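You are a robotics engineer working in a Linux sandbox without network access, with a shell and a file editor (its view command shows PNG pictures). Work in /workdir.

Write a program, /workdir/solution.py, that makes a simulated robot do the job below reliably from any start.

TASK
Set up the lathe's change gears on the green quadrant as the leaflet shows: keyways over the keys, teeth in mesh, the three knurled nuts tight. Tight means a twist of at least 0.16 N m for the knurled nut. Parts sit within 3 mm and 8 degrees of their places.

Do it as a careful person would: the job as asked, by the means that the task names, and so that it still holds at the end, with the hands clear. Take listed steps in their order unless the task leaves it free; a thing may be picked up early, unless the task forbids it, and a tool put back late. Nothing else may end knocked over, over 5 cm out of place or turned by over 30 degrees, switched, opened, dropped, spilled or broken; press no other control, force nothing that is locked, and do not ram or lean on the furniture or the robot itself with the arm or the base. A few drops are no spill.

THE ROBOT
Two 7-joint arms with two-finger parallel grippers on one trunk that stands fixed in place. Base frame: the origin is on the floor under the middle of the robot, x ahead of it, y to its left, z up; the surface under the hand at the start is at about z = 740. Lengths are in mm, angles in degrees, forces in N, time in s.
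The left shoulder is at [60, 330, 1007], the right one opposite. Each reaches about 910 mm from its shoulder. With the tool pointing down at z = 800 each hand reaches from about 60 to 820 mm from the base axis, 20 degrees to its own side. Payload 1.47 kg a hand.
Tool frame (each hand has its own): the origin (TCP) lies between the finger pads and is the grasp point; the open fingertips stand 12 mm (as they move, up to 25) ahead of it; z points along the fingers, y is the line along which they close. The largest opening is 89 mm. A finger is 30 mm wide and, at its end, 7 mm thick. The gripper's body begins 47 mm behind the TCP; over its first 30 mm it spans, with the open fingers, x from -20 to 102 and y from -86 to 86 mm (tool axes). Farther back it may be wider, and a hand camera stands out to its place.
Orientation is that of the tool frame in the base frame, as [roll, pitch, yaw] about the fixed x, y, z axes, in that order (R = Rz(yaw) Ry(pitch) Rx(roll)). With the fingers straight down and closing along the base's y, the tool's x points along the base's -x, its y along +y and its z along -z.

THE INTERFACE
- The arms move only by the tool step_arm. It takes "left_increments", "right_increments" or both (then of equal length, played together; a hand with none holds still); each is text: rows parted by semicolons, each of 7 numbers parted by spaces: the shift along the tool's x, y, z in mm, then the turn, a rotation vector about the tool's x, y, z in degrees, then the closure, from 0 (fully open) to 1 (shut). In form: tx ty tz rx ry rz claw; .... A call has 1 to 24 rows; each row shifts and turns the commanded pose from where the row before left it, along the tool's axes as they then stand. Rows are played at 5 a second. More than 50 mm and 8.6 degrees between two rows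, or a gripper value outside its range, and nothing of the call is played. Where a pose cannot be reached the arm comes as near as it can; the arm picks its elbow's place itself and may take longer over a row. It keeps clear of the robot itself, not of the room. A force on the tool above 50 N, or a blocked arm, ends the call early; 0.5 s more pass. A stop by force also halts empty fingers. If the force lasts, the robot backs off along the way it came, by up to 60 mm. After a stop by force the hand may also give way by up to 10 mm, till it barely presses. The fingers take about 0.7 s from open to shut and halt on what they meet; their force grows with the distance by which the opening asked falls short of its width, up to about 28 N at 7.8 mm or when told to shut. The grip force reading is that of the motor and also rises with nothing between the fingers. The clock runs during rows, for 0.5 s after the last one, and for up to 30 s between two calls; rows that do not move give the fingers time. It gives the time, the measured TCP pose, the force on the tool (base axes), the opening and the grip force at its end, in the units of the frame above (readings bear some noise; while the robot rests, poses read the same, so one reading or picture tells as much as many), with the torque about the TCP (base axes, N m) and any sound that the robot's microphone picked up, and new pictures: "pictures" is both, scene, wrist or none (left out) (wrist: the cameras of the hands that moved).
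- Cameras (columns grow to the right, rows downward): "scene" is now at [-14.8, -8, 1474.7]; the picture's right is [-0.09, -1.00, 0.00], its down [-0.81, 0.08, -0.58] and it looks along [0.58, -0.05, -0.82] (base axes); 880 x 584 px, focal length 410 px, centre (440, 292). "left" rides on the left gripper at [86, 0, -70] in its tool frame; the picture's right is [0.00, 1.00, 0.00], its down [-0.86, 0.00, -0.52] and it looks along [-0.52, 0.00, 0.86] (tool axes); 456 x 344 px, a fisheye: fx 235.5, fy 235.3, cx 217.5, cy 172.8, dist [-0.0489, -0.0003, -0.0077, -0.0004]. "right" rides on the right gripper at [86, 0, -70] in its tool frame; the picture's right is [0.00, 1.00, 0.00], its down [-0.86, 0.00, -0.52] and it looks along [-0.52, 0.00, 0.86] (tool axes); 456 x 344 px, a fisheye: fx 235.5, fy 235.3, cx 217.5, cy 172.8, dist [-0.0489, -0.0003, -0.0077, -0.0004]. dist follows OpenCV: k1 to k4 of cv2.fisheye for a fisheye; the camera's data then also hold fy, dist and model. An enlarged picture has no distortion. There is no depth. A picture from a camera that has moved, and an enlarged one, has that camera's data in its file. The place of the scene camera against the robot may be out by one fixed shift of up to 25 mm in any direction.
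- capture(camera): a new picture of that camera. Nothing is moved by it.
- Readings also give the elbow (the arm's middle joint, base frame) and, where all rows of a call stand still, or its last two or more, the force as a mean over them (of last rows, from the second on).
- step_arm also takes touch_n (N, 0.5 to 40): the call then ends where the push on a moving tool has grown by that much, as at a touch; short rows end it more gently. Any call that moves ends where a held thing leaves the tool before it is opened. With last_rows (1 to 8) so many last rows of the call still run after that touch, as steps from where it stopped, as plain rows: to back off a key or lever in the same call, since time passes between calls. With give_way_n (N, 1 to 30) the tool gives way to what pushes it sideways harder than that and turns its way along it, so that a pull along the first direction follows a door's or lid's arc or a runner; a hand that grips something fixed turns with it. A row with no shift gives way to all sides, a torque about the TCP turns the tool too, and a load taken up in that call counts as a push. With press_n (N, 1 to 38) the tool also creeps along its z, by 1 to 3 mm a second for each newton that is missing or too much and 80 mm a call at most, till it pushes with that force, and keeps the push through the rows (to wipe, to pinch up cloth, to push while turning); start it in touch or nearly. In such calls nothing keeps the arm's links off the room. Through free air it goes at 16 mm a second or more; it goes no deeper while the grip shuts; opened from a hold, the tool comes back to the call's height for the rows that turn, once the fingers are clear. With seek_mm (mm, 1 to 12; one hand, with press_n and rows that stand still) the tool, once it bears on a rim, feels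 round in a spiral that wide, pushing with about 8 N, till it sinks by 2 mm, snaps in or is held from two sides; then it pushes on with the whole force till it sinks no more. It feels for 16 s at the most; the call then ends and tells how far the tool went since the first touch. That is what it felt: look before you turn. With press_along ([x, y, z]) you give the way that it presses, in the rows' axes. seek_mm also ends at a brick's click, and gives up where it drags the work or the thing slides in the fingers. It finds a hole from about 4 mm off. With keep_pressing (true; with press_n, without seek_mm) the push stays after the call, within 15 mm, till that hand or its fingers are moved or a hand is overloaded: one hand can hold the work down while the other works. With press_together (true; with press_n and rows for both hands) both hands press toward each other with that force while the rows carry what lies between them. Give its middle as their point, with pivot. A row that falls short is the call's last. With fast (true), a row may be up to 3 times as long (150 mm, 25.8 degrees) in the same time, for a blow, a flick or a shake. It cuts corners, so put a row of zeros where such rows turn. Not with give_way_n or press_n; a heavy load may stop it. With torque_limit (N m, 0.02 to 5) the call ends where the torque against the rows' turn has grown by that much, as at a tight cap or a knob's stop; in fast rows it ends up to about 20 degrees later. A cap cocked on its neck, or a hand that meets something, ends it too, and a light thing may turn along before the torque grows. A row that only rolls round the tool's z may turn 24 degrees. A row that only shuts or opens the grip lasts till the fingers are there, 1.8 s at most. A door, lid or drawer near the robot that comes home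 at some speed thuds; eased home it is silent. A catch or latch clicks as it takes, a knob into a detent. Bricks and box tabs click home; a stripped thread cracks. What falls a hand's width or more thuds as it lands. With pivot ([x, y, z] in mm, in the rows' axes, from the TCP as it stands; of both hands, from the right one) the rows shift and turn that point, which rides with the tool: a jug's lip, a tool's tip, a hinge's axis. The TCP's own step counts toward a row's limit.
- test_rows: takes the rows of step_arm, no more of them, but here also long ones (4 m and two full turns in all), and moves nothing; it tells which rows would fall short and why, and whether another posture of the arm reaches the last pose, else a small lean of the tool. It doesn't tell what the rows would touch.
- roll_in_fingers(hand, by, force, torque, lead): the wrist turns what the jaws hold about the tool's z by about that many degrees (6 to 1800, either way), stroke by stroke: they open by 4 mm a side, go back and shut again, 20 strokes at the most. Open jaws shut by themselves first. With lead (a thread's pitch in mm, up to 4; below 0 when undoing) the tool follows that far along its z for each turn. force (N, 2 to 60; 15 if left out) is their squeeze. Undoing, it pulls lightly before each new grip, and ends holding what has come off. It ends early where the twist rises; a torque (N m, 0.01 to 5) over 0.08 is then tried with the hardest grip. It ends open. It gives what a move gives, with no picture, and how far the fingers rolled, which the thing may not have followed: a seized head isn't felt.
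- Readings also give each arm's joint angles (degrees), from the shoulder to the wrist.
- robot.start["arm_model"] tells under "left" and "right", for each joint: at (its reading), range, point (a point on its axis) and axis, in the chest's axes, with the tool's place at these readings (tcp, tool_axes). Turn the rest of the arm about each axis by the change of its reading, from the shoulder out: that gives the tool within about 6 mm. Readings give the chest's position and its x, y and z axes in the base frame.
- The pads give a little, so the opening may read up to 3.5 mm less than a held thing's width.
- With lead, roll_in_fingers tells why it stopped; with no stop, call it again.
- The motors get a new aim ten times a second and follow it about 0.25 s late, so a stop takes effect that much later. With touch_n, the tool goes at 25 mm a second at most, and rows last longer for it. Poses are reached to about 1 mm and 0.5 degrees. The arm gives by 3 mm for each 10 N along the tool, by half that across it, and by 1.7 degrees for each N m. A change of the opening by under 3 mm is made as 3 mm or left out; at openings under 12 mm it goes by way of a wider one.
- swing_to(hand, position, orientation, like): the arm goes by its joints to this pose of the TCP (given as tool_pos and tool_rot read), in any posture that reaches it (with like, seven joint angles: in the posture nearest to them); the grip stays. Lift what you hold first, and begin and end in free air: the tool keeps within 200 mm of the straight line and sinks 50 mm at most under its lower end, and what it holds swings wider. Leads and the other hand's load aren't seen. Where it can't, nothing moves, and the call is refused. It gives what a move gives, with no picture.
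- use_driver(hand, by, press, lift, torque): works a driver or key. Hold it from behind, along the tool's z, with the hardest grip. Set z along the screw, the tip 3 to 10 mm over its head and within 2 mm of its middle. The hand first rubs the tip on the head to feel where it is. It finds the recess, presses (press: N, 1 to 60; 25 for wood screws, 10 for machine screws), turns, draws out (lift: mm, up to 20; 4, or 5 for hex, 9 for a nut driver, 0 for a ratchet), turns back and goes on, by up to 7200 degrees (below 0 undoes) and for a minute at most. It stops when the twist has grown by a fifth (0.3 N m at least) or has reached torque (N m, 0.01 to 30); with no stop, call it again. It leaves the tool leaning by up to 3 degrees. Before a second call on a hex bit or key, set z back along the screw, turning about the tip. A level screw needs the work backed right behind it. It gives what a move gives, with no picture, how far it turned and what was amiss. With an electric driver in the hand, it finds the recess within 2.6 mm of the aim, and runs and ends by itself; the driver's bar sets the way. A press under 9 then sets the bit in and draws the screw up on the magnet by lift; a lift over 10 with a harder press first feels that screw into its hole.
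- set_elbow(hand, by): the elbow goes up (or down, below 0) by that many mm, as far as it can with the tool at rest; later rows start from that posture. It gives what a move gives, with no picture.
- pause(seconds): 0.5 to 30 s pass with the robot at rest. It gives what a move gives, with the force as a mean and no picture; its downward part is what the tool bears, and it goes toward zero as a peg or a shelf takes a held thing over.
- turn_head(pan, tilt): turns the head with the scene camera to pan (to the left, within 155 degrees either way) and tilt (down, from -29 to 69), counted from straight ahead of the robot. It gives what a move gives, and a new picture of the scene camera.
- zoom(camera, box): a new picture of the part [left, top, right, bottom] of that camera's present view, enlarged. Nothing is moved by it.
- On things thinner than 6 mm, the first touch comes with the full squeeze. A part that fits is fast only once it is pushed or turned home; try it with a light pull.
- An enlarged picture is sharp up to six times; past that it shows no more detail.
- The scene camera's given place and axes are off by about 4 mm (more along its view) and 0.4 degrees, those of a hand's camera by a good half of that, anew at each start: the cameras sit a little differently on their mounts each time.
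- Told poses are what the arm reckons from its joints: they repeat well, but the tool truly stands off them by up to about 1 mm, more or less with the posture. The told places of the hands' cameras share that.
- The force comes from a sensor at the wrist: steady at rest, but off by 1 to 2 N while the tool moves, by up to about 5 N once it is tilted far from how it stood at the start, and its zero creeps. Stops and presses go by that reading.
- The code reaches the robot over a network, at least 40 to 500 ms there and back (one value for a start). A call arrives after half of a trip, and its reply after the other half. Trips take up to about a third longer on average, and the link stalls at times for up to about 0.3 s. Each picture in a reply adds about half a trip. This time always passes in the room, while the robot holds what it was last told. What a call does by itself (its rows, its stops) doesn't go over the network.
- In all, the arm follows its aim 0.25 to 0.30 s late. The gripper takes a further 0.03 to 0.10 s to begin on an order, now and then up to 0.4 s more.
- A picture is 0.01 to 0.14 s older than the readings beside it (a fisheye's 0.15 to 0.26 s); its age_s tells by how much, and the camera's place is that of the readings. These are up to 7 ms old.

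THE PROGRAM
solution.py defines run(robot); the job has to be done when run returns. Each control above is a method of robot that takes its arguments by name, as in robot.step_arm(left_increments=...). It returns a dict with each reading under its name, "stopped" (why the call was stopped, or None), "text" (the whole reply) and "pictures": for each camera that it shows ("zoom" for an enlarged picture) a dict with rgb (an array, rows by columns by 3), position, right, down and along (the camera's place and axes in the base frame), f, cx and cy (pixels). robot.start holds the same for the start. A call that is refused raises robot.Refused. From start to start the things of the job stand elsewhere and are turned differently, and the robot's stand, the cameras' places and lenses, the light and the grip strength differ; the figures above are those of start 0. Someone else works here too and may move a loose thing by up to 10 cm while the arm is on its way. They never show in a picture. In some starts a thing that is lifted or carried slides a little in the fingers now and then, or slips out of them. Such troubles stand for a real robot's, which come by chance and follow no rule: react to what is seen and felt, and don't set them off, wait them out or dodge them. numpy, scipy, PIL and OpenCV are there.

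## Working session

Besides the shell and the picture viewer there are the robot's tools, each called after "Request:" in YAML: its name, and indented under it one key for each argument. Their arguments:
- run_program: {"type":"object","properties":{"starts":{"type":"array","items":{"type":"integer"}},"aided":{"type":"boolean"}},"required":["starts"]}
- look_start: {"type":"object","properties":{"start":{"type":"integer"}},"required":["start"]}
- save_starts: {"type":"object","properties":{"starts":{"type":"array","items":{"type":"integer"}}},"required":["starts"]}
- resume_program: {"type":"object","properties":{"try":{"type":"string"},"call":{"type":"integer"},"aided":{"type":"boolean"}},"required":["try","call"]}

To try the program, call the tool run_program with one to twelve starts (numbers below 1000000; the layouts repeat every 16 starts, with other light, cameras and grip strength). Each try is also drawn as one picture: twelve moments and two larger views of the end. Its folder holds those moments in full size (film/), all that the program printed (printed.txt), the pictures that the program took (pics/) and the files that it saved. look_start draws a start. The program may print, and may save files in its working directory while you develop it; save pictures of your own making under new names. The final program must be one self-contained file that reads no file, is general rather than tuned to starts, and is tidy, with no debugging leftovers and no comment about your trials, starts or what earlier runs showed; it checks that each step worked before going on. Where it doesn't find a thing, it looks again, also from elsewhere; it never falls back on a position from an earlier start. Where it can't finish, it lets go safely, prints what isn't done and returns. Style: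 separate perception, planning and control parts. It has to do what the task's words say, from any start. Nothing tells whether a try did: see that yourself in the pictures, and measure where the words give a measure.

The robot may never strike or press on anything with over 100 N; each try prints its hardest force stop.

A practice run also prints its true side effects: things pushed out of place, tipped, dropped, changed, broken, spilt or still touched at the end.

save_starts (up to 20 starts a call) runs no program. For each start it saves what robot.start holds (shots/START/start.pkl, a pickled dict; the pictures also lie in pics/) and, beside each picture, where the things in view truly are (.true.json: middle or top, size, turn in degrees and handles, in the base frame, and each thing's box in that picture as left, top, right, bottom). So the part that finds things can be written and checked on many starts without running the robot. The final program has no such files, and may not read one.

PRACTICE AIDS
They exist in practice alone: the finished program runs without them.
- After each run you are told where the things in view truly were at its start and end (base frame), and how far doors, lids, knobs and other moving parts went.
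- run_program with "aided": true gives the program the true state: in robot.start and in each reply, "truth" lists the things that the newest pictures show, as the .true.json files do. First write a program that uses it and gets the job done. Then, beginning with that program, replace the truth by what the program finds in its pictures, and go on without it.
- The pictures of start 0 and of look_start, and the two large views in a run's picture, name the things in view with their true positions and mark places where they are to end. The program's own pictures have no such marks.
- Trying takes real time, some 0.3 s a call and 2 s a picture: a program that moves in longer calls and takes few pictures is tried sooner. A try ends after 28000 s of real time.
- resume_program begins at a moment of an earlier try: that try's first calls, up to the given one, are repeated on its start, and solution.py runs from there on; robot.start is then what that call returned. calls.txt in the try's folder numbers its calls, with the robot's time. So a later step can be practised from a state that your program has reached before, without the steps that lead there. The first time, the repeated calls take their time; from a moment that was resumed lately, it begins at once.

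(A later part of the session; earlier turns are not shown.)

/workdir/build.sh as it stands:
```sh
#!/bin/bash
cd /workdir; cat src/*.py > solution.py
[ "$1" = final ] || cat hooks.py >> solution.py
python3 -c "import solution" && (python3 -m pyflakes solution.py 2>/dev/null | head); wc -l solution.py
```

Request:
resume_program:
  try: "030_start65"
  call: 588
  aided: true

```text
start 65: the program ran to its end; ended at 1059 s after 80 calls; force stops 0; side effects: none; picture: runs/032_start65/film.png
truly, at the start (base frame, mm): keyed bush middle [480.0, 129.0, 766.0], turned 178.0 degrees; keyed bush middle [432.0, -101.0, 752.0], turned -164.0 degrees; keyed bush middle [479.0, -34.0, 766.0], turned 96.0 degrees; small steel gear middle [610.0, -245.0, 766.0], turned -90.0 degrees; large iron gear middle [605.0, 85.0, 766.0], turned -90.0 degrees; white nylon gear middle [610.0, -5.0, 766.0], turned -90.0 degrees; blue nylon gear middle [605.0, -325.0, 766.0], turned -90.0 degrees; spacer collar middle [627.0, -85.0, 766.0], turned -90.0 degrees; spacer collar middle [627.0, -155.0, 766.0], turned -90.0 degrees; knurled nut middle [467.0, -296.0, 761.0], turned 94.0 degrees; knurled nut middle [496.0, 25.0, 761.0], turned -137.0 degrees; knurled nut middle [556.0, -261.0, 761.0], turned 8.0 degrees; gear quadrant middle [540.0, -120.0, 777.0], turned -90.0 degrees; change gears kit board middle [565.0, -120.0, 752.0], turned -90.0 degrees; orange t-shirt middle [534.0, -522.0, 777.0], its own corners (two of the hem, then the upper outer ends) [[462.0, -521.0, 741.0], [533.0, -508.0, 742.0], [586.0, -611.0, 741.0], [485.0, -448.0, 742.0]], the middle of its top edge [623.0, -533.0, 745.0], 18% lying open; gear train leaflet middle [795.0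, -109.0, 873.0], turned -91.0 degrees
truly, at the end (base frame, mm): keyed bush middle [540.0, -164.0, 780.0], turned -82.0 degrees; keyed bush middle [539.0, -120.0, 780.0], turned -90.0 degrees; keyed bush middle [539.0, -77.0, 780.0], turned -89.0 degrees; small steel gear middle [539.0, -77.0, 776.0], turned -89.0 degrees; large iron gear middle [539.0, -120.0, 776.0], turned -89.0 degrees; white nylon gear middle [539.0, -120.0, 786.0], turned -89.0 degrees; blue nylon gear middle [605.0, -325.0, 766.0], turned -90.0 degrees; spacer collar middle [540.0, -164.0, 776.0], turned -82.0 degrees; spacer collar middle [539.0, -77.0, 786.0], turned -89.0 degrees; knurled nut middle [467.0, -296.0, 761.0], turned 94.0 degrees; knurled nut middle [496.0, 25.0, 761.0], turned -137.0 degrees; knurled nut middle [556.0, -261.0, 761.0], turned 8.0 degrees; gear quadrant middle [540.0, -120.0, 777.0], turned -90.0 degrees; change gears kit board middle [565.0, -120.0, 752.0], turned -90.0 degrees; gear train leaflet middle [795.0, -109.0, 873.0], turned -91.0 degrees; orange t-shirt middle [534.0, -522.0, 777.0], its own corners (two of the hem, then the upper outer ends) [[462.0, -521.0, 741.0], [533.0, -508.0, 742.0], [586.0, -611.0, 741.0], [485.0, -448.0, 742.0]], the middle of its top edge [623.0, -533.0, 745.0], 18% lying open
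```

```bash
cd /workdir; cut -c1-220 runs/032_start65/log.txt | grep -v " sw " | head -70; echo '{"run":"030_start68","step":8,"last":8,"again":1}' > cfg.json
```

```text
    #5 942 r 1r [ 430.5 -369.4 1059.8] h69.9 t0.1 F [0.6, -0.6, -0.5] Mz -0.03 w 88.9 el -194 j7 -98   
  survey 1.4s board [ 565.2 -119.8  754. ] h179.8 t0.0 knurled n [497  25 761] t1 s0.68 | knurled n [ 467 -296  761] t1 s0.63 | knurled n [ 556 -261  761] t1 s0.62 | 24-tooth  [ 605 -326  766] t1 s0.42 | 20-tooth  [558 -
  inspect 4.7s 20-tooth white gear [ 538.9 -119.7  792. ] f001_insp [ 540.4 -127.8  769.7] h13.0 t4.5 q0.36 TRUE d[  2.5 -55.4 -21.4] h180 t2
  on_stud 5.7s f002_on None
  inspect 4.8s 20-tooth white gear [ 538.9 -119.7  792. ] f003_insp [ 546.8 -121.2  769.7] h350.8 t3.3 q0.33 TRUE d[  8.5 -49.2 -21.3] h180 t2
  on_stud 5.8s f004_on None
  inspect 2.0s 20-tooth white gear [539.1 -76.5 800. ] f005_insp [537.7 -72.4 791.4] h179.2 t2.8 q0.67 TRUE d[-0.3 -0.2  0.4] h180 t2
  on_stud 2.7s f006_on [537.7 -72.4 791.4] h179.2 t2.8 q0.67 TRUE d[-0.3 -0.2  0.4] h180 t2
  plan_shift 1.7s ('[537.7 -72.2 815.9] h45.0 t0.0', array([ 0. ,  0. , 19.5]), 44, 4.5, 4, '[ 370.2 -105.   765. ] h45.0 t0.0', 'tilt 0')
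    #32 982 r 1r [587.7 -30.9 870.2] h159.9 t0.1 F [0.4, -0.9, -0.4] Mz -0.02 w 52.9 el -159 j7 -147   
    #35 987 r 6r{'touch_n': 5.0} [537.9 -73.1 815.7] h45.0 t0.1 F [0.7, -0.9, -0.3] Mz -0.02 w 52.9 el -173 j7 -35   
    #36 989 r 1r [538.3 -72.5 815.7] h45.0 t0.1 F [0.5, -0.8, -0.2] Mz -0.03 w 43.6 el -172 j7 -35   
    #37 991 r 5r [538.4 -73.  830.4] h45.0 t0.1 F [0.7, -0.7, -0.5] Mz -0.02 w 43.6 el -178 j7 -34   
    #38 992 r 3r [538.3 -72.8 833.3] h45.0 t0.1 F [0.7, -0.7, -0.5] Mz -0.03 w 43.6 el -179 j7 -34   
    #41 999 r 14r{'touch_n': 3} [ 370.4 -105.2  765. ] h45.0 t0.1 F [0.5, -0.8, -0.4] Mz -0.01 w 43.6 el -186 j7 -40   
    #42 1000 r 1r [ 370.4 -105.2  765. ] h45.0 t0.0 F [0.4, -0.7, -0.2] Mz -0.02 w 64.4 el -186 j7 -40   
    #43 1002 r 6r [ 370.  -104.7  806.7] h45.0 t0.1 F [0.7, -0.9, -0.5] Mz -0.02 w 64.4 el -217 j7 -33   
STEP 7 20-tooth white gear on stud 2 call 43
  stack 1.5s f007_stack [538.6 -76.5 767.9] h181.0 t0.0 d [-0.5 -0.  -0. ] q0.50  TRUE d[-0.4  0.5 -0.1] h181 t0
  stack 1.3s f008_stack [ 538.6 -119.9  767.9] h180.4 t0.0 d [ 0.2 -0.2 -0. ] q0.55  TRUE d[-0.4  0.1 -0.1] h180 t0
  stack 1.2s f009_stack [ 538.8 -164.   767.9] h188.5 t0.0 d [ 0.4  0.2 -0. ] q0.57  TRUE d[-1.2  0.  -0.1] h188 t0
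  inspect 1.8s 20-tooth white gear [ 370.4 -105.2  745.5] f010_insp [ 369.6 -104.9  740.4] h181.0 t0.2 q0.53 TRUE d[-0.4  0.1  0.4] h181 t0
  plan_mount 0.1s ('[ 369.6 -104.9  765.9] h271.0 t0.0', array([ 0. ,  0. , 20.5]), 4.5, 4)
    #60 1024 r 1r [ 378.8 -171.5  825.2] h160.2 t0.2 F [0.8, -0.6, -0.4] Mz -0.02 w 53.6 el -222 j7 -159   
    #63 1034 r 11r{'touch_n': 5.0} [ 370.2 -104.5  765.6] h271.1 t0.2 F [0.5, -0.5, 0.0] Mz -0.02 w 53.6 el -180 j7 92   
    #64 1035 r 1r [ 369.7 -104.5  765.7] h271.1 t0.3 F [0.7, -0.5, -0.2] Mz -0.04 w 43.9 el -181 j7 92   
    #65 1037 r 5r [ 369.8 -104.6  780.6] h271.1 t0.2 F [0.9, -0.4, -0.7] Mz -0.01 w 43.9 el -192 j7 95   
    #66 1038 r 5r [ 369.5 -104.7  812.4] h271.1 t0.2 F [0.5, -0.5, -0.5] Mz -0.01 w 43.9 el -210 j7 99   
  held 0.2s f011_held [1.  0.2 0.4] [0.1 0.2 0.1] q0.58
  stack 0.7s f012_stack [ 538.6 -120.1  767.9] h180.4 t0.0 d [-0.4 -0.5  0. ] q0.64  TRUE d[-0.4 -0.1 -0.1] h180 t0
    #71 1045 r 7r [ 537.1 -119.7  829.2] h270.5 t0.3 F [0.9, -0.3, -0.6] Mz -0.03 w 43.9 el -179 j7 92   
    #72 1047 r 8r{'touch_n': 3} [ 539.  -119.2  812. ] h270.5 t0.1 F [0.8, -0.7, -0.3] Mz -0.01 w 43.9 el -172 j7 91   
    #73 1048 r 1r [ 539.  -119.1  812.1] h270.5 t0.1 F [0.7, -0.4, -0.2] Mz -0.02 w 52.9 el -172 j7 91   
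    #74 1050 r 4r [ 538.7 -118.6  826.4] h270.5 t0.1 F [0.6, -0.5, -0.5] Mz -0.03 w 52.9 el -177 j7 92   
  on_stud 1.1s f013_on [ 538.6 -119.9  781.1] h180.3 t0.4 q0.66 TRUE d[-0.4  0.2  0.1] h181 t0
END real 180s
```

Request:
resume_program:
  try: "030_start68"
  call: 629
  aided: true

```text
start 68: the program ran to its end; ended at 1221 s after 104 calls; force stops 0; side effects: none; picture: runs/033_start68/film.png
truly, at the start (base frame, mm): keyed bush middle [497.0, -44.0, 752.0], turned -102.0 degrees; keyed bush middle [543.0, 185.0, 766.0], turned -132.0 degrees; keyed bush middle [487.0, -187.0, 752.0], turned 77.0 degrees; small steel gear middle [660.0, -145.0, 766.0], turned -90.0 degrees; large iron gear middle [655.0, 185.0, 766.0], turned -90.0 degrees; white nylon gear middle [660.0, 95.0, 766.0], turned -90.0 degrees; blue nylon gear middle [655.0, -225.0, 766.0], turned -90.0 degrees; spacer collar middle [677.0, 15.0, 766.0], turned -90.0 degrees; spacer collar middle [677.0, -55.0, 766.0], turned -90.0 degrees; knurled nut middle [493.0, -293.0, 747.0], turned -67.0 degrees; knurled nut middle [574.0, -259.0, 761.0], turned -117.0 degrees; knurled nut middle [475.0, -237.0, 747.0], turned 45.0 degrees; orange t-shirt middle [584.0, -422.0, 777.0], its own corners (two of the hem, then the upper outer ends) [[513.0, -421.0, 741.0], [583.0, -408.0, 742.0], [636.0, -511.0, 741.0], [535.0, -347.0, 742.0]], the middle of its top edge [673.0, -433.0, 745.0], 18% lying open; gear quadrant middle [590.0, -20.0, 777.0], turned -90.0 degrees; change gears kit board middle [615.0, -20.0, 752.0], turned -90.0 degrees
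truly, at the end (base frame, mm): keyed bush middle [590.0, 23.0, 780.0], turned -91.0 degrees; keyed bush middle [589.0, -64.0, 780.0], turned -81.0 degrees; keyed bush middle [590.0, -20.0, 780.0], turned -90.0 degrees; small steel gear middle [590.0, 23.0, 776.0], turned -91.0 degrees; large iron gear middle [590.0, -20.0, 776.0], turned -89.0 degrees; white nylon gear middle [589.0, -20.0, 786.0], turned -90.0 degrees; blue nylon gear middle [589.0, -64.0, 786.0], turned -81.0 degrees; spacer collar middle [590.0, 23.0, 786.0], turned -91.0 degrees; spacer collar middle [590.0, -64.0, 776.0], turned -83.0 degrees; knurled nut middle [493.0, -293.0, 747.0], turned -67.0 degrees; knurled nut middle [574.0, -259.0, 761.0], turned -117.0 degrees; knurled nut middle [475.0, -237.0, 747.0], turned 45.0 degrees; gear quadrant middle [590.0, -20.0, 777.0], turned -90.0 degrees; change gears kit board middle [615.0, -20.0, 752.0], turned -90.0 degrees; gear train leaflet middle [874.0, 1.0, 873.0], turned -90.0 degrees; orange t-shirt middle [584.0, -422.0, 777.0], its own corners (two of the hem, then the upper outer ends) [[513.0, -421.0, 741.0], [583.0, -408.0, 742.0], [636.0, -511.0, 741.0], [535.0, -347.0, 742.0]], the middle of its top edge [673.0, -433.0, 745.0], 18% lying open
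```

```bash
cd /workdir; echo '{"drop":0.25}' > cfg.json; ./build.sh; df -h /workdir | tail -1
```

```text
2197 solution.py
/dev/vda        252G  8.6G   73G  11% /
```

Request:
run_program:
  starts: [77,78,79,80,81,82,83,87,88,89]
  aided: true

```text
start 77: the program ran to its end; ended at 3844 s after 1717 calls; force stops 0; side effects: none; picture: runs/034_start77/film.png
truly, at the start (base frame, mm): keyed bush middle [523.0, 220.0, 752.0], turned -110.0 degrees; keyed bush middle [528.0, 128.0, 752.0], turned -11.0 degrees; keyed bush middle [542.0, 30.0, 749.0], turned -100.0 degrees; small steel gear middle [710.0, -145.0, 766.0], turned -90.0 degrees; large iron gear middle [705.0, 185.0, 766.0], turned -90.0 degrees; white nylon gear middle [710.0, 95.0, 766.0], turned -90.0 degrees; blue nylon gear middle [705.0, -225.0, 766.0], turned -90.0 degrees; spacer collar middle [727.0, 15.0, 766.0], turned -90.0 degrees; spacer collar middle [727.0, -55.0, 766.0], turned -90.0 degrees; knurled nut middle [529.0, -181.0, 747.0], turned 123.0 degrees; knurled nut middle [779.0, -104.0, 752.0], turned 100.0 degrees; knurled nut middle [579.0, -301.0, 747.0], turned 174.0 degrees; gear quadrant middle [640.0, -20.0, 777.0], turned -90.0 degrees; orange t-shirt middle [634.0, -422.0, 777.0], its own corners (two of the hem, then the upper outer ends) [[562.0, -421.0, 741.0], [633.0, -408.0, 742.0], [686.0, -511.0, 741.0], [585.0, -348.0, 742.0]], the middle of its top edge [723.0, -433.0, 745.0], 18% lying open; change gears kit board middle [665.0, -20.0, 752.0], turned -90.0 degrees
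truly, at the end (base frame, mm): keyed bush middle [651.0, -36.0, 778.0], turned -29.0 degrees; keyed bush middle [640.0, -20.0, 780.0], turned -91.0 degrees; keyed bush middle [640.0, 23.0, 780.0], turned -92.0 degrees; small steel gear middle [710.0, -145.0, 766.0], turned -90.0 degrees; large iron gear middle [705.0, 185.0, 766.0], turned -90.0 degrees; white nylon gear middle [710.0, 95.0, 766.0], turned -90.0 degrees; blue nylon gear middle [705.0, -225.0, 766.0], turned -90.0 degrees; spacer collar middle [727.0, 15.0, 766.0], turned -90.0 degrees; spacer collar middle [727.0, -55.0, 766.0], turned -90.0 degrees; knurled nut middle [529.0, -181.0, 747.0], turned 123.0 degrees; knurled nut middle [779.0, -104.0, 752.0], turned 100.0 degrees; knurled nut middle [579.0, -301.0, 747.0], turned 174.0 degrees; orange t-shirt middle [634.0, -422.0, 777.0], its own corners (two of the hem, then the upper outer ends) [[562.0, -421.0, 741.0], [633.0, -408.0, 742.0], [686.0, -511.0, 741.0], [585.0, -348.0, 742.0]], the middle of its top edge [723.0, -433.0, 745.0], 18% lying open
keyed bush on stud 1: the part slipped out of the fingers
keyed bush on stud 1: the part slipped out of the fingers
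keyed bush on stud 3: the part slipped out of the fingers
keyed bush on stud 3: the part slipped out of the fingers
keyed bush on stud 3: no way was found to take the part upright
keyed bush on stud 3: no way was found to take the part upright
keyed bush on stud 3: no way was found to take the part upright
keyed bush on stud 3: no way was found to take the part upright
keyed bush on stud 3: no way was found to take the part upright
keyed bush on stud 3: no way was found to take the part upright
keyed bush on stud 3: no way was found to take the part upright
keyed bush on stud 3: no way was found to take the part upright
keyed bush on stud 3: no way was found to take the part upright
keyed bush on stud 3: no way was found to take the part upright
Stopped at keyed bush on stud 3, which failed 12 times. Not done: keyed bush on stud 3, 16-tooth steel gear on stud 1, collar on stud 3, 27-tooth iron gear on stud 2, collar on stud 1, 20-tooth white gear on stud 2, 24-tooth blue gear on stud 3, knurled nut on stud 1, knurled nut on stud 2, knurled nut on stud 3.

start 78: the program ran to its end; ended at 2599 s after 1295 calls; force stops 0; side effects: none; picture: runs/034_start78/film.png
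truly, at the start (base frame, mm): keyed bush middle [541.0, 80.0, 766.0], turned -56.0 degrees; keyed bush middle [709.0, -7.0, 766.0], turned 149.0 degrees; keyed bush middle [526.0, 8.0, 766.0], turned 104.0 degrees; small steel gear middle [660.0, -245.0, 766.0], turned -90.0 degrees; large iron gear middle [655.0, 85.0, 766.0], turned -90.0 degrees; white nylon gear middle [660.0, -5.0, 766.0], turned -90.0 degrees; blue nylon gear middle [655.0, -325.0, 766.0], turned -90.0 degrees; spacer collar middle [677.0, -85.0, 766.0], turned -90.0 degrees; spacer collar middle [677.0, -155.0, 766.0], turned -90.0 degrees; knurled nut middle [501.0, -129.0, 752.0], turned 91.0 degrees; knurled nut middle [484.0, -399.0, 747.0], turned 75.0 degrees; knurled nut middle [729.0, -269.0, 753.0], turned 83.0 degrees; gear quadrant middle [590.0, -120.0, 777.0], turned -90.0 degrees; change gears kit board middle [615.0, -120.0, 752.0], turned -90.0 degrees; orange t-shirt middle [584.0, -522.0, 777.0], its own corners (two of the hem, then the upper outer ends) [[512.0, -521.0, 741.0], [583.0, -508.0, 742.0], [636.0, -611.0, 741.0], [535.0, -448.0, 742.0]], the middle of its top edge [673.0, -533.0, 745.0], 18% lying open
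truly, at the end (base frame, mm): keyed bush middle [590.0, -119.0, 780.0], turned -90.0 degrees; keyed bush middle [590.0, -164.0, 780.0], turned -81.0 degrees; keyed bush middle [590.0, -76.0, 780.0], turned -89.0 degrees; small steel gear middle [590.0, -76.0, 776.0], turned -88.0 degrees; large iron gear middle [590.0, -120.0, 776.0], turned -90.0 degrees; white nylon gear middle [590.0, -119.0, 786.0], turned -90.0 degrees; blue nylon gear middle [590.0, -164.0, 786.0], turned -82.0 degrees; spacer collar middle [589.0, -76.0, 786.0], turned -88.0 degrees; spacer collar middle [590.0, -164.0, 776.0], turned -82.0 degrees; knurled nut middle [590.0, -76.0, 800.0], turned -31.0 degrees; knurled nut middle [590.0, -164.0, 800.0], turned -143.0 degrees; knurled nut middle [590.0, -120.0, 800.0], turned 139.0 degrees; orange t-shirt middle [584.0, -522.0, 777.0], its own corners (two of the hem, then the upper outer ends) [[512.0, -521.0, 741.0], [583.0, -508.0, 742.0], [636.0, -611.0, 741.0], [535.0, -448.0, 742.0]], the middle of its top edge [673.0, -533.0, 745.0], 18% lying open; gear quadrant middle [590.0, -120.0, 777.0], turned -90.0 degrees; change gears kit board middle [615.0, -120.0, 752.0], turned -90.0 degrees
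keyed bush on stud 1: the part slipped out of the fingers
keyed bush on stud 2: the part slipped out of the fingers
keyed bush on stud 2: the fingers didn't get hold of the part
keyed bush on stud 3: the part slipped out of the fingers
16-tooth steel gear on stud 1: the part slipped out of the fingers
collar on stud 3: the part slipped out of the fingers
knurled nut on stud 1: the part slipped out of the fingers
knurled nut on stud 2: the part slipped out of the fingers
knurled nut on stud 3: the part slipped out of the fingers

start 79: the program ran to its end; ended at 2557 s after 1367 calls; force stops 0; side effects: none; picture: runs/034_start79/film.png
truly, at the start (base frame, mm): keyed bush middle [483.0, 40.0, 752.0], turned -26.0 degrees; keyed bush middle [685.0, -99.0, 766.0], turned -100.0 degrees; keyed bush middle [745.0, 121.0, 749.0], turned 82.0 degrees; small steel gear middle [660.0, -145.0, 766.0], turned -90.0 degrees; large iron gear middle [655.0, 185.0, 766.0], turned -90.0 degrees; white nylon gear middle [660.0, 95.0, 766.0], turned -90.0 degrees; blue nylon gear middle [655.0, -225.0, 766.0], turned -90.0 degrees; spacer collar middle [677.0, 15.0, 766.0], turned -90.0 degrees; spacer collar middle [677.0, -55.0, 766.0], turned -90.0 degrees; knurled nut middle [530.0, -65.0, 761.0], turned -60.0 degrees; knurled nut middle [702.0, -318.0, 747.0], turned 130.0 degrees; knurled nut middle [519.0, -248.0, 761.0], turned -111.0 degrees; gear quadrant middle [590.0, -20.0, 777.0], turned -90.0 degrees; orange t-shirt middle [584.0, -422.0, 777.0], its own corners (two of the hem, then the upper outer ends) [[512.0, -421.0, 741.0], [583.0, -408.0, 742.0], [636.0, -511.0, 741.0], [535.0, -348.0, 742.0]], the middle of its top edge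 [673.0, -433.0, 745.0], 18% lying open; change gears kit board middle [615.0, -20.0, 752.0], turned -90.0 degrees; gear train leaflet middle [872.0, -6.0, 873.0], turned -92.0 degrees
truly, at the end (base frame, mm): keyed bush middle [590.0, 23.0, 780.0], turned -90.0 degrees; keyed bush middle [590.0, -21.0, 780.0], turned -91.0 degrees; keyed bush middle [590.0, -65.0, 780.0], turned -83.0 degrees; small steel gear middle [590.0, 22.0, 776.0], turned -89.0 degrees; large iron gear middle [590.0, -21.0, 776.0], turned -90.0 degrees; white nylon gear middle [590.0, -20.0, 786.0], turned -91.0 degrees; blue nylon gear middle [590.0, -65.0, 786.0], turned -83.0 degrees; spacer collar middle [589.0, 23.0, 786.0], turned -89.0 degrees; spacer collar middle [590.0, -65.0, 776.0], turned -82.0 degrees; knurled nut middle [590.0, 23.0, 800.0], turned 6.0 degrees; knurled nut middle [590.0, -65.0, 800.0], turned 74.0 degrees; knurled nut middle [590.0, -21.0, 800.0], turned 105.0 degrees; orange t-shirt middle [584.0, -422.0, 777.0], its own corners (two of the hem, then the upper outer ends) [[512.0, -421.0, 741.0], [583.0, -408.0, 742.0], [636.0, -511.0, 741.0], [535.0, -348.0, 742.0]], the middle of its top edge [673.0, -433.0, 745.0], 18% lying open
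16-tooth steel gear on stud 1: the part slipped out of the fingers
16-tooth steel gear on stud 1: the part slipped out of the fingers
collar on stud 3: the part slipped out of the fingers
collar on stud 1: the part slipped out of the fingers
20-tooth white gear on stud 2: the part slipped out of the fingers
24-tooth blue gear on stud 3: the part slipped out of the fingers
knurled nut on stud 3: the part slipped out of the fingers

start 80: the program ran to its end; ended at 2499 s after 1240 calls; force stops 0; side effects: none; picture: runs/034_start80/film.png
truly, at the start (base frame, mm): keyed bush middle [438.0, 228.0, 752.0], turned 135.0 degrees; keyed bush middle [452.0, 145.0, 752.0], turned -102.0 degrees; keyed bush middle [432.0, -101.0, 752.0], turned 70.0 degrees; small steel gear middle [610.0, -145.0, 766.0], turned -90.0 degrees; large iron gear middle [605.0, 185.0, 766.0], turned -90.0 degrees; white nylon gear middle [610.0, 95.0, 766.0], turned -90.0 degrees; blue nylon gear middle [605.0, -225.0, 766.0], turned -90.0 degrees; spacer collar middle [627.0, 15.0, 766.0], turned -90.0 degrees; spacer collar middle [627.0, -55.0, 766.0], turned -90.0 degrees; knurled nut middle [474.0, -218.0, 761.0], turned -35.0 degrees; knurled nut middle [633.0, -98.0, 761.0], turned 9.0 degrees; knurled nut middle [554.0, -288.0, 747.0], turned -103.0 degrees; gear quadrant middle [540.0, -20.0, 777.0], turned -90.0 degrees; change gears kit board middle [565.0, -20.0, 752.0], turned -90.0 degrees; orange t-shirt middle [534.0, -422.0, 777.0], its own corners (two of the hem, then the upper outer ends) [[462.0, -421.0, 741.0], [533.0, -408.0, 742.0], [586.0, -511.0, 741.0], [485.0, -348.0, 742.0]], the middle of its top edge [623.0, -433.0, 745.0], 18%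 lying open; gear train leaflet middle [792.0, -15.0, 873.0], turned -93.0 degrees
truly, at the end (base frame, mm): keyed bush middle [539.0, -65.0, 780.0], turned -83.0 degrees; keyed bush middle [539.0, 23.0, 780.0], turned -91.0 degrees; keyed bush middle [539.0, -20.0, 780.0], turned -90.0 degrees; small steel gear middle [540.0, 23.0, 776.0], turned -91.0 degrees; large iron gear middle [539.0, -20.0, 776.0], turned -89.0 degrees; white nylon gear middle [539.0, -21.0, 786.0], turned -89.0 degrees; blue nylon gear middle [539.0, -65.0, 786.0], turned -83.0 degrees; spacer collar middle [539.0, 23.0, 786.0], turned -92.0 degrees; spacer collar middle [539.0, -65.0, 776.0], turned -82.0 degrees; knurled nut middle [540.0, -21.0, 800.0], turned -160.0 degrees; knurled nut middle [540.0, 23.0, 800.0], turned 149.0 degrees; knurled nut middle [540.0, -65.0, 800.0], turned 37.0 degrees; orange t-shirt middle [534.0, -422.0, 777.0], its own corners (two of the hem, then the upper outer ends) [[462.0, -421.0, 741.0], [533.0, -408.0, 742.0], [586.0, -511.0, 741.0], [485.0, -348.0, 742.0]], the middle of its top edge [623.0, -433.0, 745.0], 18% lying open
keyed bush on stud 1: the part slipped out of the fingers
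keyed bush on stud 1: no way was found to take the part upright
keyed bush on stud 1: the part slipped out of the fingers
keyed bush on stud 1: the part isn't where it was seen
keyed bush on stud 2: the part slipped out of the fingers
16-tooth steel gear on stud 1: the part slipped out of the fingers
collar on stud 3: the part slipped out of the fingers
knurled nut on stud 1: the part slipped out of the fingers
knurled nut on stud 3: the part slipped out of the fingers

start 81: the program ran to its end; ended at 1776 s after 868 calls; force stops 0; side effects: none; picture: runs/034_start81/film.png
truly, at the start (base frame, mm): keyed bush middle [480.0, 129.0, 766.0], turned 178.0 degrees; keyed bush middle [432.0, -101.0, 752.0], turned -164.0 degrees; keyed bush middle [479.0, -34.0, 766.0], turned 96.0 degrees; small steel gear middle [610.0, -245.0, 766.0], turned -90.0 degrees; large iron gear middle [605.0, 85.0, 766.0], turned -90.0 degrees; white nylon gear middle [610.0, -5.0, 766.0], turned -90.0 degrees; blue nylon gear middle [605.0, -325.0, 766.0], turned -90.0 degrees; spacer collar middle [627.0, -85.0, 766.0], turned -90.0 degrees; spacer collar middle [627.0, -155.0, 766.0], turned -90.0 degrees; knurled nut middle [467.0, -296.0, 761.0], turned 94.0 degrees; knurled nut middle [496.0, 25.0, 761.0], turned -137.0 degrees; knurled nut middle [556.0, -261.0, 761.0], turned 8.0 degrees; gear quadrant middle [540.0, -120.0, 777.0], turned -90.0 degrees; change gears kit board middle [565.0, -120.0, 752.0], turned -90.0 degrees; gear train leaflet middle [795.0, -109.0, 873.0], turned -91.0 degrees; orange t-shirt middle [534.0, -522.0, 777.0], its own corners (two of the hem, then the upper outer ends) [[462.0, -521.0, 741.0], [533.0, -508.0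, 742.0], [586.0, -611.0, 741.0], [485.0, -448.0, 742.0]], the middle of its top edge [623.0, -533.0, 745.0], 18% lying open
truly, at the end (base frame, mm): keyed bush middle [540.0, -165.0, 780.0], turned -85.0 degrees; keyed bush middle [540.0, -120.0, 780.0], turned -91.0 degrees; keyed bush middle [540.0, -77.0, 780.0], turned -89.0 degrees; small steel gear middle [540.0, -77.0, 776.0], turned -89.0 degrees; large iron gear middle [540.0, -121.0, 776.0], turned -91.0 degrees; white nylon gear middle [540.0, -120.0, 786.0], turned -90.0 degrees; blue nylon gear middle [540.0, -164.0, 786.0], turned -83.0 degrees; spacer collar middle [540.0, -77.0, 786.0], turned -90.0 degrees; spacer collar middle [540.0, -165.0, 776.0], turned -85.0 degrees; knurled nut middle [540.0, -165.0, 800.0], turned -101.0 degrees; knurled nut middle [540.0, -77.0, 800.0], turned 40.0 degrees; knurled nut middle [540.0, -120.0, 800.0], turned -81.0 degrees; orange t-shirt middle [534.0, -522.0, 777.0], its own corners (two of the hem, then the upper outer ends) [[462.0, -521.0, 741.0], [533.0, -508.0, 742.0], [586.0, -611.0, 741.0], [485.0, -448.0, 742.0]], the middle of its top edge [623.0, -533.0, 745.0], 18% lying open; gear quadrant middle [540.0, -120.0, 777.0], turned -90.0 degrees; change gears kit board middle [565.0, -120.0, 752.0], turned -90.0 degrees
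16-tooth steel gear on stud 1: the part slipped out of the fingers
collar on stud 3: the part slipped out of the fingers
knurled nut on stud 2: the part slipped out of the fingers

start 82: the program ran to its end; ended at 2153 s after 1185 calls; force stops 0; side effects: none; picture: runs/034_start82/film.png
truly, at the start (base frame, mm): keyed bush middle [742.0, 119.0, 750.0], turned 76.0 degrees; keyed bush middle [519.0, -11.0, 766.0], turned 151.0 degrees; keyed bush middle [470.0, -208.0, 752.0], turned -20.0 degrees; small steel gear middle [660.0, -145.0, 766.0], turned -90.0 degrees; large iron gear middle [655.0, 185.0, 766.0], turned -90.0 degrees; white nylon gear middle [660.0, 95.0, 766.0], turned -90.0 degrees; blue nylon gear middle [655.0, -225.0, 766.0], turned -90.0 degrees; spacer collar middle [677.0, 15.0, 766.0], turned -90.0 degrees; spacer collar middle [677.0, -55.0, 766.0], turned -90.0 degrees; knurled nut middle [485.0, 52.0, 747.0], turned 132.0 degrees; knurled nut middle [461.0, -50.0, 747.0], turned -83.0 degrees; knurled nut middle [489.0, -255.0, 747.0], turned 92.0 degrees; gear quadrant middle [590.0, -20.0, 777.0], turned -90.0 degrees; change gears kit board middle [615.0, -20.0, 752.0], turned -90.0 degrees; orange t-shirt middle [584.0, -422.0, 777.0], its own corners (two of the hem, then the upper outer ends) [[512.0, -421.0, 741.0], [583.0, -408.0, 742.0], [636.0, -511.0, 741.0], [535.0, -348.0, 742.0]], the middle of its top edge [673.0, -433.0, 745.0], 18% lying open
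truly, at the end (base frame, mm): keyed bush middle [590.0, -20.0, 780.0], turned -90.0 degrees; keyed bush middle [590.0, 23.0, 780.0], turned -90.0 degrees; keyed bush middle [669.0, -2.0, 763.0], turned 91.0 degrees; small steel gear middle [660.0, -145.0, 766.0], turned -90.0 degrees; large iron gear middle [655.0, 185.0, 766.0], turned -90.0 degrees; white nylon gear middle [660.0, 95.0, 766.0], turned -90.0 degrees; blue nylon gear middle [655.0, -225.0, 766.0], turned -90.0 degrees; spacer collar middle [420.0, 106.0, 745.0], turned -89.0 degrees; spacer collar middle [376.0, -35.0, 745.0], turned -89.0 degrees; knurled nut middle [485.0, 52.0, 747.0], turned 132.0 degrees; knurled nut middle [461.0, -50.0, 747.0], turned -83.0 degrees; knurled nut middle [489.0, -255.0, 747.0], turned 92.0 degrees; orange t-shirt middle [584.0, -422.0, 777.0], its own corners (two of the hem, then the upper outer ends) [[512.0, -421.0, 741.0], [583.0, -408.0, 742.0], [636.0, -511.0, 741.0], [535.0, -348.0, 742.0]], the middle of its top edge [673.0, -433.0, 745.0], 18% lying open
keyed bush on stud 3: the part slipped out of the fingers
keyed bush on stud 3: no way was found to take the part upright
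keyed bush on stud 3: no way was found to take the part upright
keyed bush on stud 3: no way was found to take the part upright
keyed bush on stud 3: no way was found to take the part upright
keyed bush on stud 3: no way was found to take the part upright
keyed bush on stud 3: no way was found to take the part upright
keyed bush on stud 3: no way was found to take the part upright
keyed bush on stud 3: no way was found to take the part upright
keyed bush on stud 3: no way was found to take the part upright
keyed bush on stud 3: no way was found to take the part upright
keyed bush on stud 3: no way was found to take the part upright
Stopped at keyed bush on stud 3, which failed 12 times. Not done: keyed bush on stud 3, 16-tooth steel gear on stud 1, collar on stud 3, 27-tooth iron gear on stud 2, collar on stud 1, 20-tooth white gear on stud 2, 24-tooth blue gear on stud 3, knurled nut on stud 1, knurled nut on stud 2, knurled nut on stud 3.

start 83: the program ran to its end; ended at 1839 s after 904 calls; force stops 0; side effects: none; picture: runs/034_start83/film.png
truly, at the start (base frame, mm): keyed bush middle [538.0, 57.0, 766.0], turned 72.0 degrees; keyed bush middle [497.0, 210.0, 752.0], turned 49.0 degrees; keyed bush middle [529.0, -45.0, 766.0], turned 41.0 degrees; small steel gear middle [660.0, -145.0, 766.0], turned -90.0 degrees; large iron gear middle [655.0, 185.0, 766.0], turned -90.0 degrees; white nylon gear middle [660.0, 95.0, 766.0], turned -90.0 degrees; blue nylon gear middle [655.0, -225.0, 766.0], turned -90.0 degrees; spacer collar middle [677.0, 15.0, 766.0], turned -90.0 degrees; spacer collar middle [677.0, -55.0, 766.0], turned -90.0 degrees; knurled nut middle [730.0, -104.0, 752.0], turned 92.0 degrees; knurled nut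 middle [603.0, -221.0, 761.0], turned 95.0 degrees; knurled nut middle [471.0, -194.0, 747.0], turned -22.0 degrees; gear quadrant middle [590.0, -20.0, 777.0], turned -90.0 degrees; orange t-shirt middle [584.0, -422.0, 777.0], its own corners (two of the hem, then the upper outer ends) [[512.0, -421.0, 741.0], [583.0, -408.0, 742.0], [636.0, -511.0, 741.0], [535.0, -348.0, 742.0]], the middle of its top edge [673.0, -433.0, 745.0], 18% lying open; change gears kit board middle [615.0, -20.0, 752.0], turned -90.0 degrees
truly, at the end (base frame, mm): keyed bush middle [589.0, 23.0, 780.0], turned -90.0 degrees; keyed bush middle [589.0, -65.0, 780.0], turned -78.0 degrees; keyed bush middle [589.0, -20.0, 780.0], turned -89.0 degrees; small steel gear middle [589.0, 23.0, 776.0], turned -88.0 degrees; large iron gear middle [589.0, -21.0, 776.0], turned -89.0 degrees; white nylon gear middle [589.0, -21.0, 786.0], turned -92.0 degrees; blue nylon gear middle [589.0, -65.0, 786.0], turned -80.0 degrees; spacer collar middle [589.0, 23.0, 786.0], turned -88.0 degrees; spacer collar middle [589.0, -64.0, 776.0], turned -78.0 degrees; knurled nut middle [589.0, 23.0, 800.0], turned 7.0 degrees; knurled nut middle [589.0, -20.0, 800.0], turned -71.0 degrees; knurled nut middle [589.0, -65.0, 800.0], turned 127.0 degrees; orange t-shirt middle [584.0, -422.0, 777.0], its own corners (two of the hem, then the upper outer ends) [[512.0, -421.0, 741.0], [583.0, -408.0, 742.0], [636.0, -511.0, 741.0], [535.0, -348.0, 742.0]], the middle of its top edge [673.0, -433.0, 745.0], 18% lying open
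keyed bush on stud 2: the part slipped out of the fingers
24-tooth blue gear on stud 3: the part slipped out of the fingers

start 87: the program ran to its end; ended at 2178 s after 1135 calls; force stops 0; side effects: none; picture: runs/034_start87/film.png
truly, at the start (base frame, mm): keyed bush middle [414.0, 181.0, 752.0], turned 104.0 degrees; keyed bush middle [415.0, -82.0, 752.0], turned 18.0 degrees; keyed bush middle [698.0, 139.0, 749.0], turned 118.0 degrees; small steel gear middle [610.0, -145.0, 766.0], turned -90.0 degrees; large iron gear middle [605.0, 185.0, 766.0], turned -90.0 degrees; white nylon gear middle [610.0, 95.0, 766.0], turned -90.0 degrees; blue nylon gear middle [605.0, -225.0, 766.0], turned -90.0 degrees; spacer collar middle [627.0, 15.0, 766.0], turned -90.0 degrees; spacer collar middle [627.0, -55.0, 766.0], turned -90.0 degrees; knurled nut middle [452.0, -30.0, 750.0], turned 59.0 degrees; knurled nut middle [436.0, 32.0, 747.0], turned -125.0 degrees; knurled nut middle [436.0, -279.0, 747.0], turned -81.0 degrees; gear quadrant middle [540.0, -20.0, 777.0], turned -90.0 degrees; change gears kit board middle [565.0, -20.0, 752.0], turned -90.0 degrees; orange t-shirt middle [534.0, -422.0, 777.0], its own corners (two of the hem, then the upper outer ends) [[462.0, -421.0, 741.0], [533.0, -408.0, 742.0], [586.0, -511.0, 741.0], [485.0, -348.0, 742.0]], the middle of its top edge [623.0, -433.0, 745.0], 18% lying open
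truly, at the end (base frame, mm): keyed bush middle [539.0, -21.0, 780.0], turned -90.0 degrees; keyed bush middle [539.0, 22.0, 780.0], turned -91.0 degrees; keyed bush middle [540.0, -65.0, 780.0], turned -82.0 degrees; small steel gear middle [539.0, 22.0, 776.0], turned -91.0 degrees; large iron gear middle [540.0, -21.0, 776.0], turned -90.0 degrees; white nylon gear middle [539.0, -21.0, 786.0], turned -89.0 degrees; blue nylon gear middle [540.0, -65.0, 786.0], turned -82.0 degrees; spacer collar middle [539.0, 23.0, 786.0], turned -89.0 degrees; spacer collar middle [540.0, -65.0, 776.0], turned -82.0 degrees; knurled nut middle [540.0, -21.0, 800.0], turned 86.0 degrees; knurled nut middle [540.0, 23.0, 800.0], turned 79.0 degrees; knurled nut middle [540.0, -65.0, 800.0], turned 165.0 degrees; orange t-shirt middle [534.0, -422.0, 777.0], its own corners (two of the hem, then the upper outer ends) [[462.0, -421.0, 741.0], [533.0, -408.0, 742.0], [586.0, -511.0, 741.0], [485.0, -348.0, 742.0]], the middle of its top edge [623.0, -433.0, 745.0], 18% lying open
keyed bush on stud 2: the fingers didn't get hold of the part
keyed bush on stud 2: the part isn't where it was seen
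27-tooth iron gear on stud 2: the part slipped out of the fingers
collar on stud 1: the part slipped out of the fingers
knurled nut on stud 1: the part slipped out of the fingers
knurled nut on stud 2: the part slipped out of the fingers

start 88: the program ran to its end; ended at 2622 s after 1348 calls; force stops 0; side effects: none; picture: runs/034_start88/film.png
truly, at the start (base frame, mm): keyed bush middle [484.0, -171.0, 749.0], turned 97.0 degrees; keyed bush middle [469.0, -229.0, 752.0], turned 104.0 degrees; keyed bush middle [710.0, 61.0, 766.0], turned -178.0 degrees; small steel gear middle [660.0, -245.0, 766.0], turned -90.0 degrees; large iron gear middle [655.0, 85.0, 766.0], turned -90.0 degrees; white nylon gear middle [660.0, -5.0, 766.0], turned -90.0 degrees; blue nylon gear middle [655.0, -325.0, 766.0], turned -90.0 degrees; spacer collar middle [677.0, -85.0, 766.0], turned -90.0 degrees; spacer collar middle [677.0, -155.0, 766.0], turned -90.0 degrees; knurled nut middle [540.0, -306.0, 761.0], turned 132.0 degrees; knurled nut middle [706.0, -211.0, 761.0], turned 8.0 degrees; knurled nut middle [485.0, -375.0, 747.0], turned -136.0 degrees; orange t-shirt middle [584.0, -522.0, 777.0], its own corners (two of the hem, then the upper outer ends) [[512.0, -521.0, 741.0], [583.0, -508.0, 742.0], [636.0, -611.0, 741.0], [535.0, -448.0, 742.0]], the middle of its top edge [673.0, -533.0, 745.0], 18% lying open; gear quadrant middle [590.0, -120.0, 777.0], turned -90.0 degrees; change gears kit board middle [615.0, -120.0, 752.0], turned -90.0 degrees
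truly, at the end (base frame, mm): keyed bush middle [589.0, -165.0, 780.0], turned -82.0 degrees; keyed bush middle [590.0, -121.0, 780.0], turned -89.0 degrees; keyed bush middle [590.0, -78.0, 780.0], turned -92.0 degrees; small steel gear middle [590.0, -78.0, 776.0], turned -92.0 degrees; large iron gear middle [590.0, -121.0, 776.0], turned -89.0 degrees; white nylon gear middle [590.0, -121.0, 786.0], turned -89.0 degrees; blue nylon gear middle [589.0, -165.0, 787.0], turned -83.0 degrees; spacer collar middle [589.0, -165.0, 777.0], turned -82.0 degrees; spacer collar middle [590.0, -78.0, 786.0], turned -90.0 degrees; knurled nut middle [590.0, -121.0, 800.0], turned 49.0 degrees; knurled nut middle [590.0, -78.0, 800.0], turned -141.0 degrees; knurled nut middle [589.0, -165.0, 800.0], turned 70.0 degrees; orange t-shirt middle [584.0, -522.0, 777.0], its own corners (two of the hem, then the upper outer ends) [[512.0, -521.0, 741.0], [583.0, -508.0, 742.0], [636.0, -611.0, 741.0], [535.0, -448.0, 742.0]], the middle of its top edge [673.0, -533.0, 745.0], 18% lying open; gear quadrant middle [590.0, -121.0, 777.0], turned -90.0 degrees; change gears kit board middle [615.0, -121.0, 752.0], turned -90.0 degrees
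keyed bush on stud 1: the part slipped out of the fingers
keyed bush on stud 2: the part slipped out of the fingers
keyed bush on stud 2: the part slipped out of the fingers
keyed bush on stud 2: no way was found to take the part upright
16-tooth steel gear on stud 1: the part slipped out of the fingers
27-tooth iron gear on stud 2: the part slipped out of the fingers
collar on stud 1: the part slipped out of the fingers
collar on stud 1: the part slipped out of the fingers
knurled nut on stud 2: the part slipped out of the fingers

start 89: the program ran to its end; ended at 2288 s after 1087 calls; force stops 0; side effects: none; picture: runs/034_start89/film.png
truly, at the start (base frame, mm): keyed bush middle [516.0, -40.0, 766.0], turned -151.0 degrees; keyed bush middle [489.0, 83.0, 749.0], turned -82.0 degrees; keyed bush middle [749.0, -252.0, 750.0], turned 80.0 degrees; small steel gear middle [660.0, -245.0, 766.0], turned -90.0 degrees; large iron gear middle [655.0, 85.0, 766.0], turned -90.0 degrees; white nylon gear middle [660.0, -5.0, 766.0], turned -90.0 degrees; blue nylon gear middle [655.0, -325.0, 766.0], turned -90.0 degrees; spacer collar middle [677.0, -85.0, 766.0], turned -90.0 degrees; spacer collar middle [677.0, -155.0, 766.0], turned -90.0 degrees; knurled nut middle [484.0, -357.0, 747.0], turned -130.0 degrees; knurled nut middle [566.0, -260.0, 761.0], turned 14.0 degrees; knurled nut middle [755.0, -348.0, 747.0], turned 62.0 degrees; orange t-shirt middle [584.0, -522.0, 777.0], its own corners (two of the hem, then the upper outer ends) [[512.0, -521.0, 741.0], [583.0, -508.0, 742.0], [636.0, -611.0, 741.0], [535.0, -448.0, 742.0]], the middle of its top edge [673.0, -533.0, 745.0], 18% lying open; gear quadrant middle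 [590.0, -120.0, 777.0], turned -90.0 degrees; change gears kit board middle [615.0, -120.0, 752.0], turned -90.0 degrees
truly, at the end (base frame, mm): keyed bush middle [590.0, -77.0, 780.0], turned -90.0 degrees; keyed bush middle [590.0, -164.0, 780.0], turned -83.0 degrees; keyed bush middle [590.0, -120.0, 780.0], turned -90.0 degrees; small steel gear middle [590.0, -76.0, 776.0], turned -90.0 degrees; large iron gear middle [590.0, -120.0, 776.0], turned -90.0 degrees; white nylon gear middle [590.0, -120.0, 786.0], turned -91.0 degrees; blue nylon gear middle [590.0, -164.0, 786.0], turned -83.0 degrees; spacer collar middle [590.0, -76.0, 786.0], turned -90.0 degrees; spacer collar middle [590.0, -164.0, 776.0], turned -83.0 degrees; knurled nut middle [590.0, -120.0, 800.0], turned 166.0 degrees; knurled nut middle [590.0, -77.0, 800.0], turned -176.0 degrees; knurled nut middle [590.0, -164.0, 800.0], turned -172.0 degrees; orange t-shirt middle [584.0, -522.0, 777.0], its own corners (two of the hem, then the upper outer ends) [[512.0, -521.0, 741.0], [583.0, -508.0, 742.0], [636.0, -611.0, 741.0], [535.0, -448.0, 742.0]], the middle of its top edge [673.0, -533.0, 745.0], 18% lying open; gear quadrant middle [590.0, -120.0, 777.0], turned -90.0 degrees; change gears kit board middle [615.0, -120.0, 752.0], turned -90.0 degrees
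keyed bush on stud 1: the fingers didn't get hold of the part
keyed bush on stud 1: the part slipped out of the fingers
keyed bush on stud 1: no way was found to take the part upright
collar on stud 3: the part slipped out of the fingers
27-tooth iron gear on stud 2: the part slipped out of the fingers
knurled nut on stud 3: the part slipped out of the fingers
```

```bash
cd /workdir; for s in 77 82; do echo == $s; awk '/STEP 2/{f=1} f' runs/034_start$s/log.txt | grep -v "^    #" | cut -c1-230 | head -34; done
```

```text
== 77
STEP 2 keyed bush on stud 3 call 198
  inspect 0.7s keyed bush [522.1 220.5 752. ] f029_insp [522.2 219.9 739.9] h160.3 t0.2 q0.66 TRUE d[-0.8 -0.1 -0.1] h160 t0
  plan_mount 0.2s ('[522.2 219.9 772.7] h10.3 t0.0', array([ 0. ,  0. , 20.8]), 4.5, 4)
DROP sight keyed bush [599.3 -91.3 826.3]
SETBACK the part slipped out of the fingers < sight look maybe_drop grip play call
  survey 3.5s board [664.5 -19.8 754. ] h180.1 t0.0 knurled n [ 529 -181  747] t1 s0.67 | knurled n [ 579 -302  747] t2 s0.62 | keyed bus [485 -56 750] t98 s0.60 | collar [727 -55 766] t3 s0.58 | collar [727  15 766] t3 s0.58 | 16
  inspect 3.4s keyed bush [639.4 -63.8 792. ] f030_insp None
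  on_stud 3.9s f031_on None
  inspect 3.4s keyed bush [639.4 -63.8 792. ] f032_insp None
  on_stud 3.9s f033_on None
STEP 2 keyed bush on stud 3 call 248
  inspect 3.0s keyed bush [484.7 -56.3 749.5] f034_insp [475.3 -48.9 751. ] h145.9 t98.2 q0.59 TRUE d[-0.1 -0.  -0.7] h314 t99
  plan_shift 0.5s ('[498.9 -66.5 767.9] h143.2 t123.0', array([-6. ,  0. , 24.8]), 16.0, 4.5, 4, '[457.3 -44.6 774.9] h218.2 t24.0', 'tilt 17')
  inspect 0.6s keyed bush [469.3 -35.1 754.5] f035_insp [465.7 -36.9 740.2] h80.9 t0.6 q0.61 TRUE d[-0.4 -0.   0.2] h80 t0
  plan_mount 0.1s ('[465.6 -37.  773. ] h60.9 t0.0', array([ 0. ,  0. , 20.8]), 4.5, 4)
SETBACK the part slipped out of the fingers < sight travel come_over swing swing call
  survey 3.5s board [664.5 -19.8 754. ] h180.1 t0.0 knurled n [ 529 -181  747] t1 s0.66 | knurled n [ 579 -302  747] t2 s0.62 | collar [727 -55 766] t3 s0.58 | collar [727  15 766] t3 s0.57 | 16-tooth  [ 710 -145  766] t3 s0.45 | 
  inspect 3.2s keyed bush [639.4 -63.8 792. ] f036_insp None
  on_stud 3.7s f037_on None
  inspect 3.3s keyed bush [639.4 -63.8 792. ] f038_insp None
  on_stud 3.8s f039_on None
  on_stud 0.7s f040_on [638.8  23.  767.6] h178.6 t0.6 q0.49 TRUE d[-1.3 -0.1 -0.4] h178 t0
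  on_stud 0.8s f041_on [639.6 -19.5 767.4] h179.3 t0.5 q0.67 TRUE d[-0.5  0.5 -0.6] h179 t0
STEP 2 keyed bush on stud 3 call 332
  survey 3.6s board [664.5 -19.8 754. ] h180.1 t0.0 knurled n [ 529 -181  747] t1 s0.67 | knurled n [ 579 -302  747] t2 s0.62 | collar [727 -55 766] t3 s0.58 | collar [727  15 766] t3 s0.58 | 16-tooth  [ 711 -145  766] t3 s0.45 | 
  inspect 3.7s keyed bush [652.2 -35.2 763.6] f042_insp [658.1 -25.8 779. ] h55.5 t99.1 q0.47 TRUE d[-0.1  0.8 -0.9] h241 t99
  plan_shift 0.9s None
  inspect 3.6s keyed bush [650.9 -35.2 777.1] f043_insp [657.3 -26.7 779. ] h98.6 t97.7 q0.50 TRUE d[-1.  -0.1 -0.6] h241 t99
  plan_shift 1.1s None
  inspect 4.5s keyed bush [650.  -36.1 777.4] f044_insp [639.5 -19.4 767.4] h179.3 t0.5 q0.59 TRUE d[-0.6  0.5 -0.6] h179 t0
  inspect 3.7s keyed bush [650.  -36.1 777.4] f045_insp [657.8 -26.3 778.7] h91.4 t97.5 q0.54 TRUE d[-0.5  0.3 -0.8] h241 t99
  plan_shift 1.0s None
  inspect 3.6s keyed bush [650.5 -35.7 777.2] f046_insp [657.4 -26.7 779. ] h98.4 t97.8 q0.53 TRUE d[-0.9 -0.1 -0.6] h241 t99
  plan_shift 1.1s None
== 82
STEP 2 keyed bush on stud 3 call 157
  inspect 0.8s keyed bush [ 470.2 -207.9  752. ] f021_insp [ 470.1 -207.2  739.1] h249.4 t0.2 q0.66 TRUE d[ 0.1  0.8 -0.9] h250 t0
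  plan_mount 0.1s ('[ 470.1 -207.2  771.9] h269.4 t0.0', array([ 0. ,  0. , 20.8]), 4.5, 4)
DROP sight keyed bush [630.  -43.4 825.8]
SETBACK the part slipped out of the fingers < sight look maybe_drop grip play call
  survey 2.9s board [615.1 -19.9 754. ] h179.9 t0.0 knurled n [486  53 747] t1 s0.74 | knurled n [462 -49 747] t1 s0.73 | knurled n [ 490 -255  747] t1 s0.68 | collar [678 -55 766] t2 s0.64 | collar [679  16 766] t2 s0.60 | keyed 
  inspect 3.4s keyed bush [590.1 -63.7 792. ] f022_insp None
  on_stud 3.9s f023_on None
  inspect 3.4s keyed bush [590.1 -63.7 792. ] f024_insp None
  on_stud 4.0s f025_on None
STEP 2 keyed bush on stud 3 call 199
  inspect 4.0s keyed bush [670.1  -3.  763.5] f026_insp [658.7   3.  764.6] h218.7 t97.7 q0.57 TRUE d[ 0.2  0.4 -0. ] h352 t99
  plan_shift 0.9s None
  inspect 3.8s keyed bush [669.2  -2.6 763. ] f027_insp [658.7   1.9 765.5] h97.3 t98.0 q0.49 TRUE d[ 0.2 -0.6  0.8] h352 t99
  plan_shift 0.6s None
  inspect 4.0s keyed bush [669.2  -3.6 763.8] f028_insp [658.6   3.1 764.7] h219.2 t97.7 q0.57 TRUE d[0.2 0.5 0.1] h352 t99
  plan_shift 0.9s None
  inspect 3.8s keyed bush [669.2  -2.5 763.1] f029_insp [658.9   1.8 765.3] h97.2 t98.0 q0.49 TRUE d[ 0.4 -0.8  0.6] h352 t99
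  plan_shift 0.6s None
  inspect 3.9s keyed bush [669.4  -3.8 763.6] f030_insp [658.5   3.  764.9] h218.8 t97.9 q0.54 TRUE d[0.  0.5 0.2] h352 t99
  plan_shift 0.8s None
  inspect 3.7s keyed bush [669.   -2.5 763.2] f031_insp [658.9   1.7 765.2] h97.2 t98.0 q0.49 TRUE d[ 0.4 -0.9  0.5] h352 t99
  plan_shift 0.6s None
  inspect 0.9s collar [678.7  15.7 766. ] f032_insp [678.   14.9 761.6] h182.0 t0.6 q0.56 TRUE d[-0.1 -1.   0.6] h181 t0
  plan_shift 2.0s ('[682.4  22.8 787.3] h60.0 t0.0', array([-9. ,  0. , 20.8]), 25.0, 3.5, 2, '[424.6 112.8 766.3] h60.0 t0.0', 'tilt 0')
SETBACK no way was found to take the part upright < persist g do_again do do bring
  survey 2.5s board [615.1 -19.9 754. ] h179.9 t0.0 knurled n [462 -49 747] t1 s0.73 | knurled n [486  53 747] t2 s0.73 | knurled n [ 490 -255  747] t1 s0.68 | collar [421 107 745] t2 s0.66 | collar [678 -55 766] t2 s0.64 | keyed 
  inspect 2.7s keyed bush [590.1 -63.7 792. ] f033_insp None
  on_stud 3.1s f034_on None
  inspect 2.7s keyed bush [590.1 -63.7 792. ] f035_insp None
  on_stud 3.1s f036_on None
STEP 2 keyed bush on stud 3 call 310
  inspect 3.8s keyed bush [670.2  -1.9 763.5] f037_insp [658.9   4.  764.3] h227.5 t97.6 q0.60 TRUE d[ 0.4  0.6 -0.3] h1 t98
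  plan_shift 0.8s None
```

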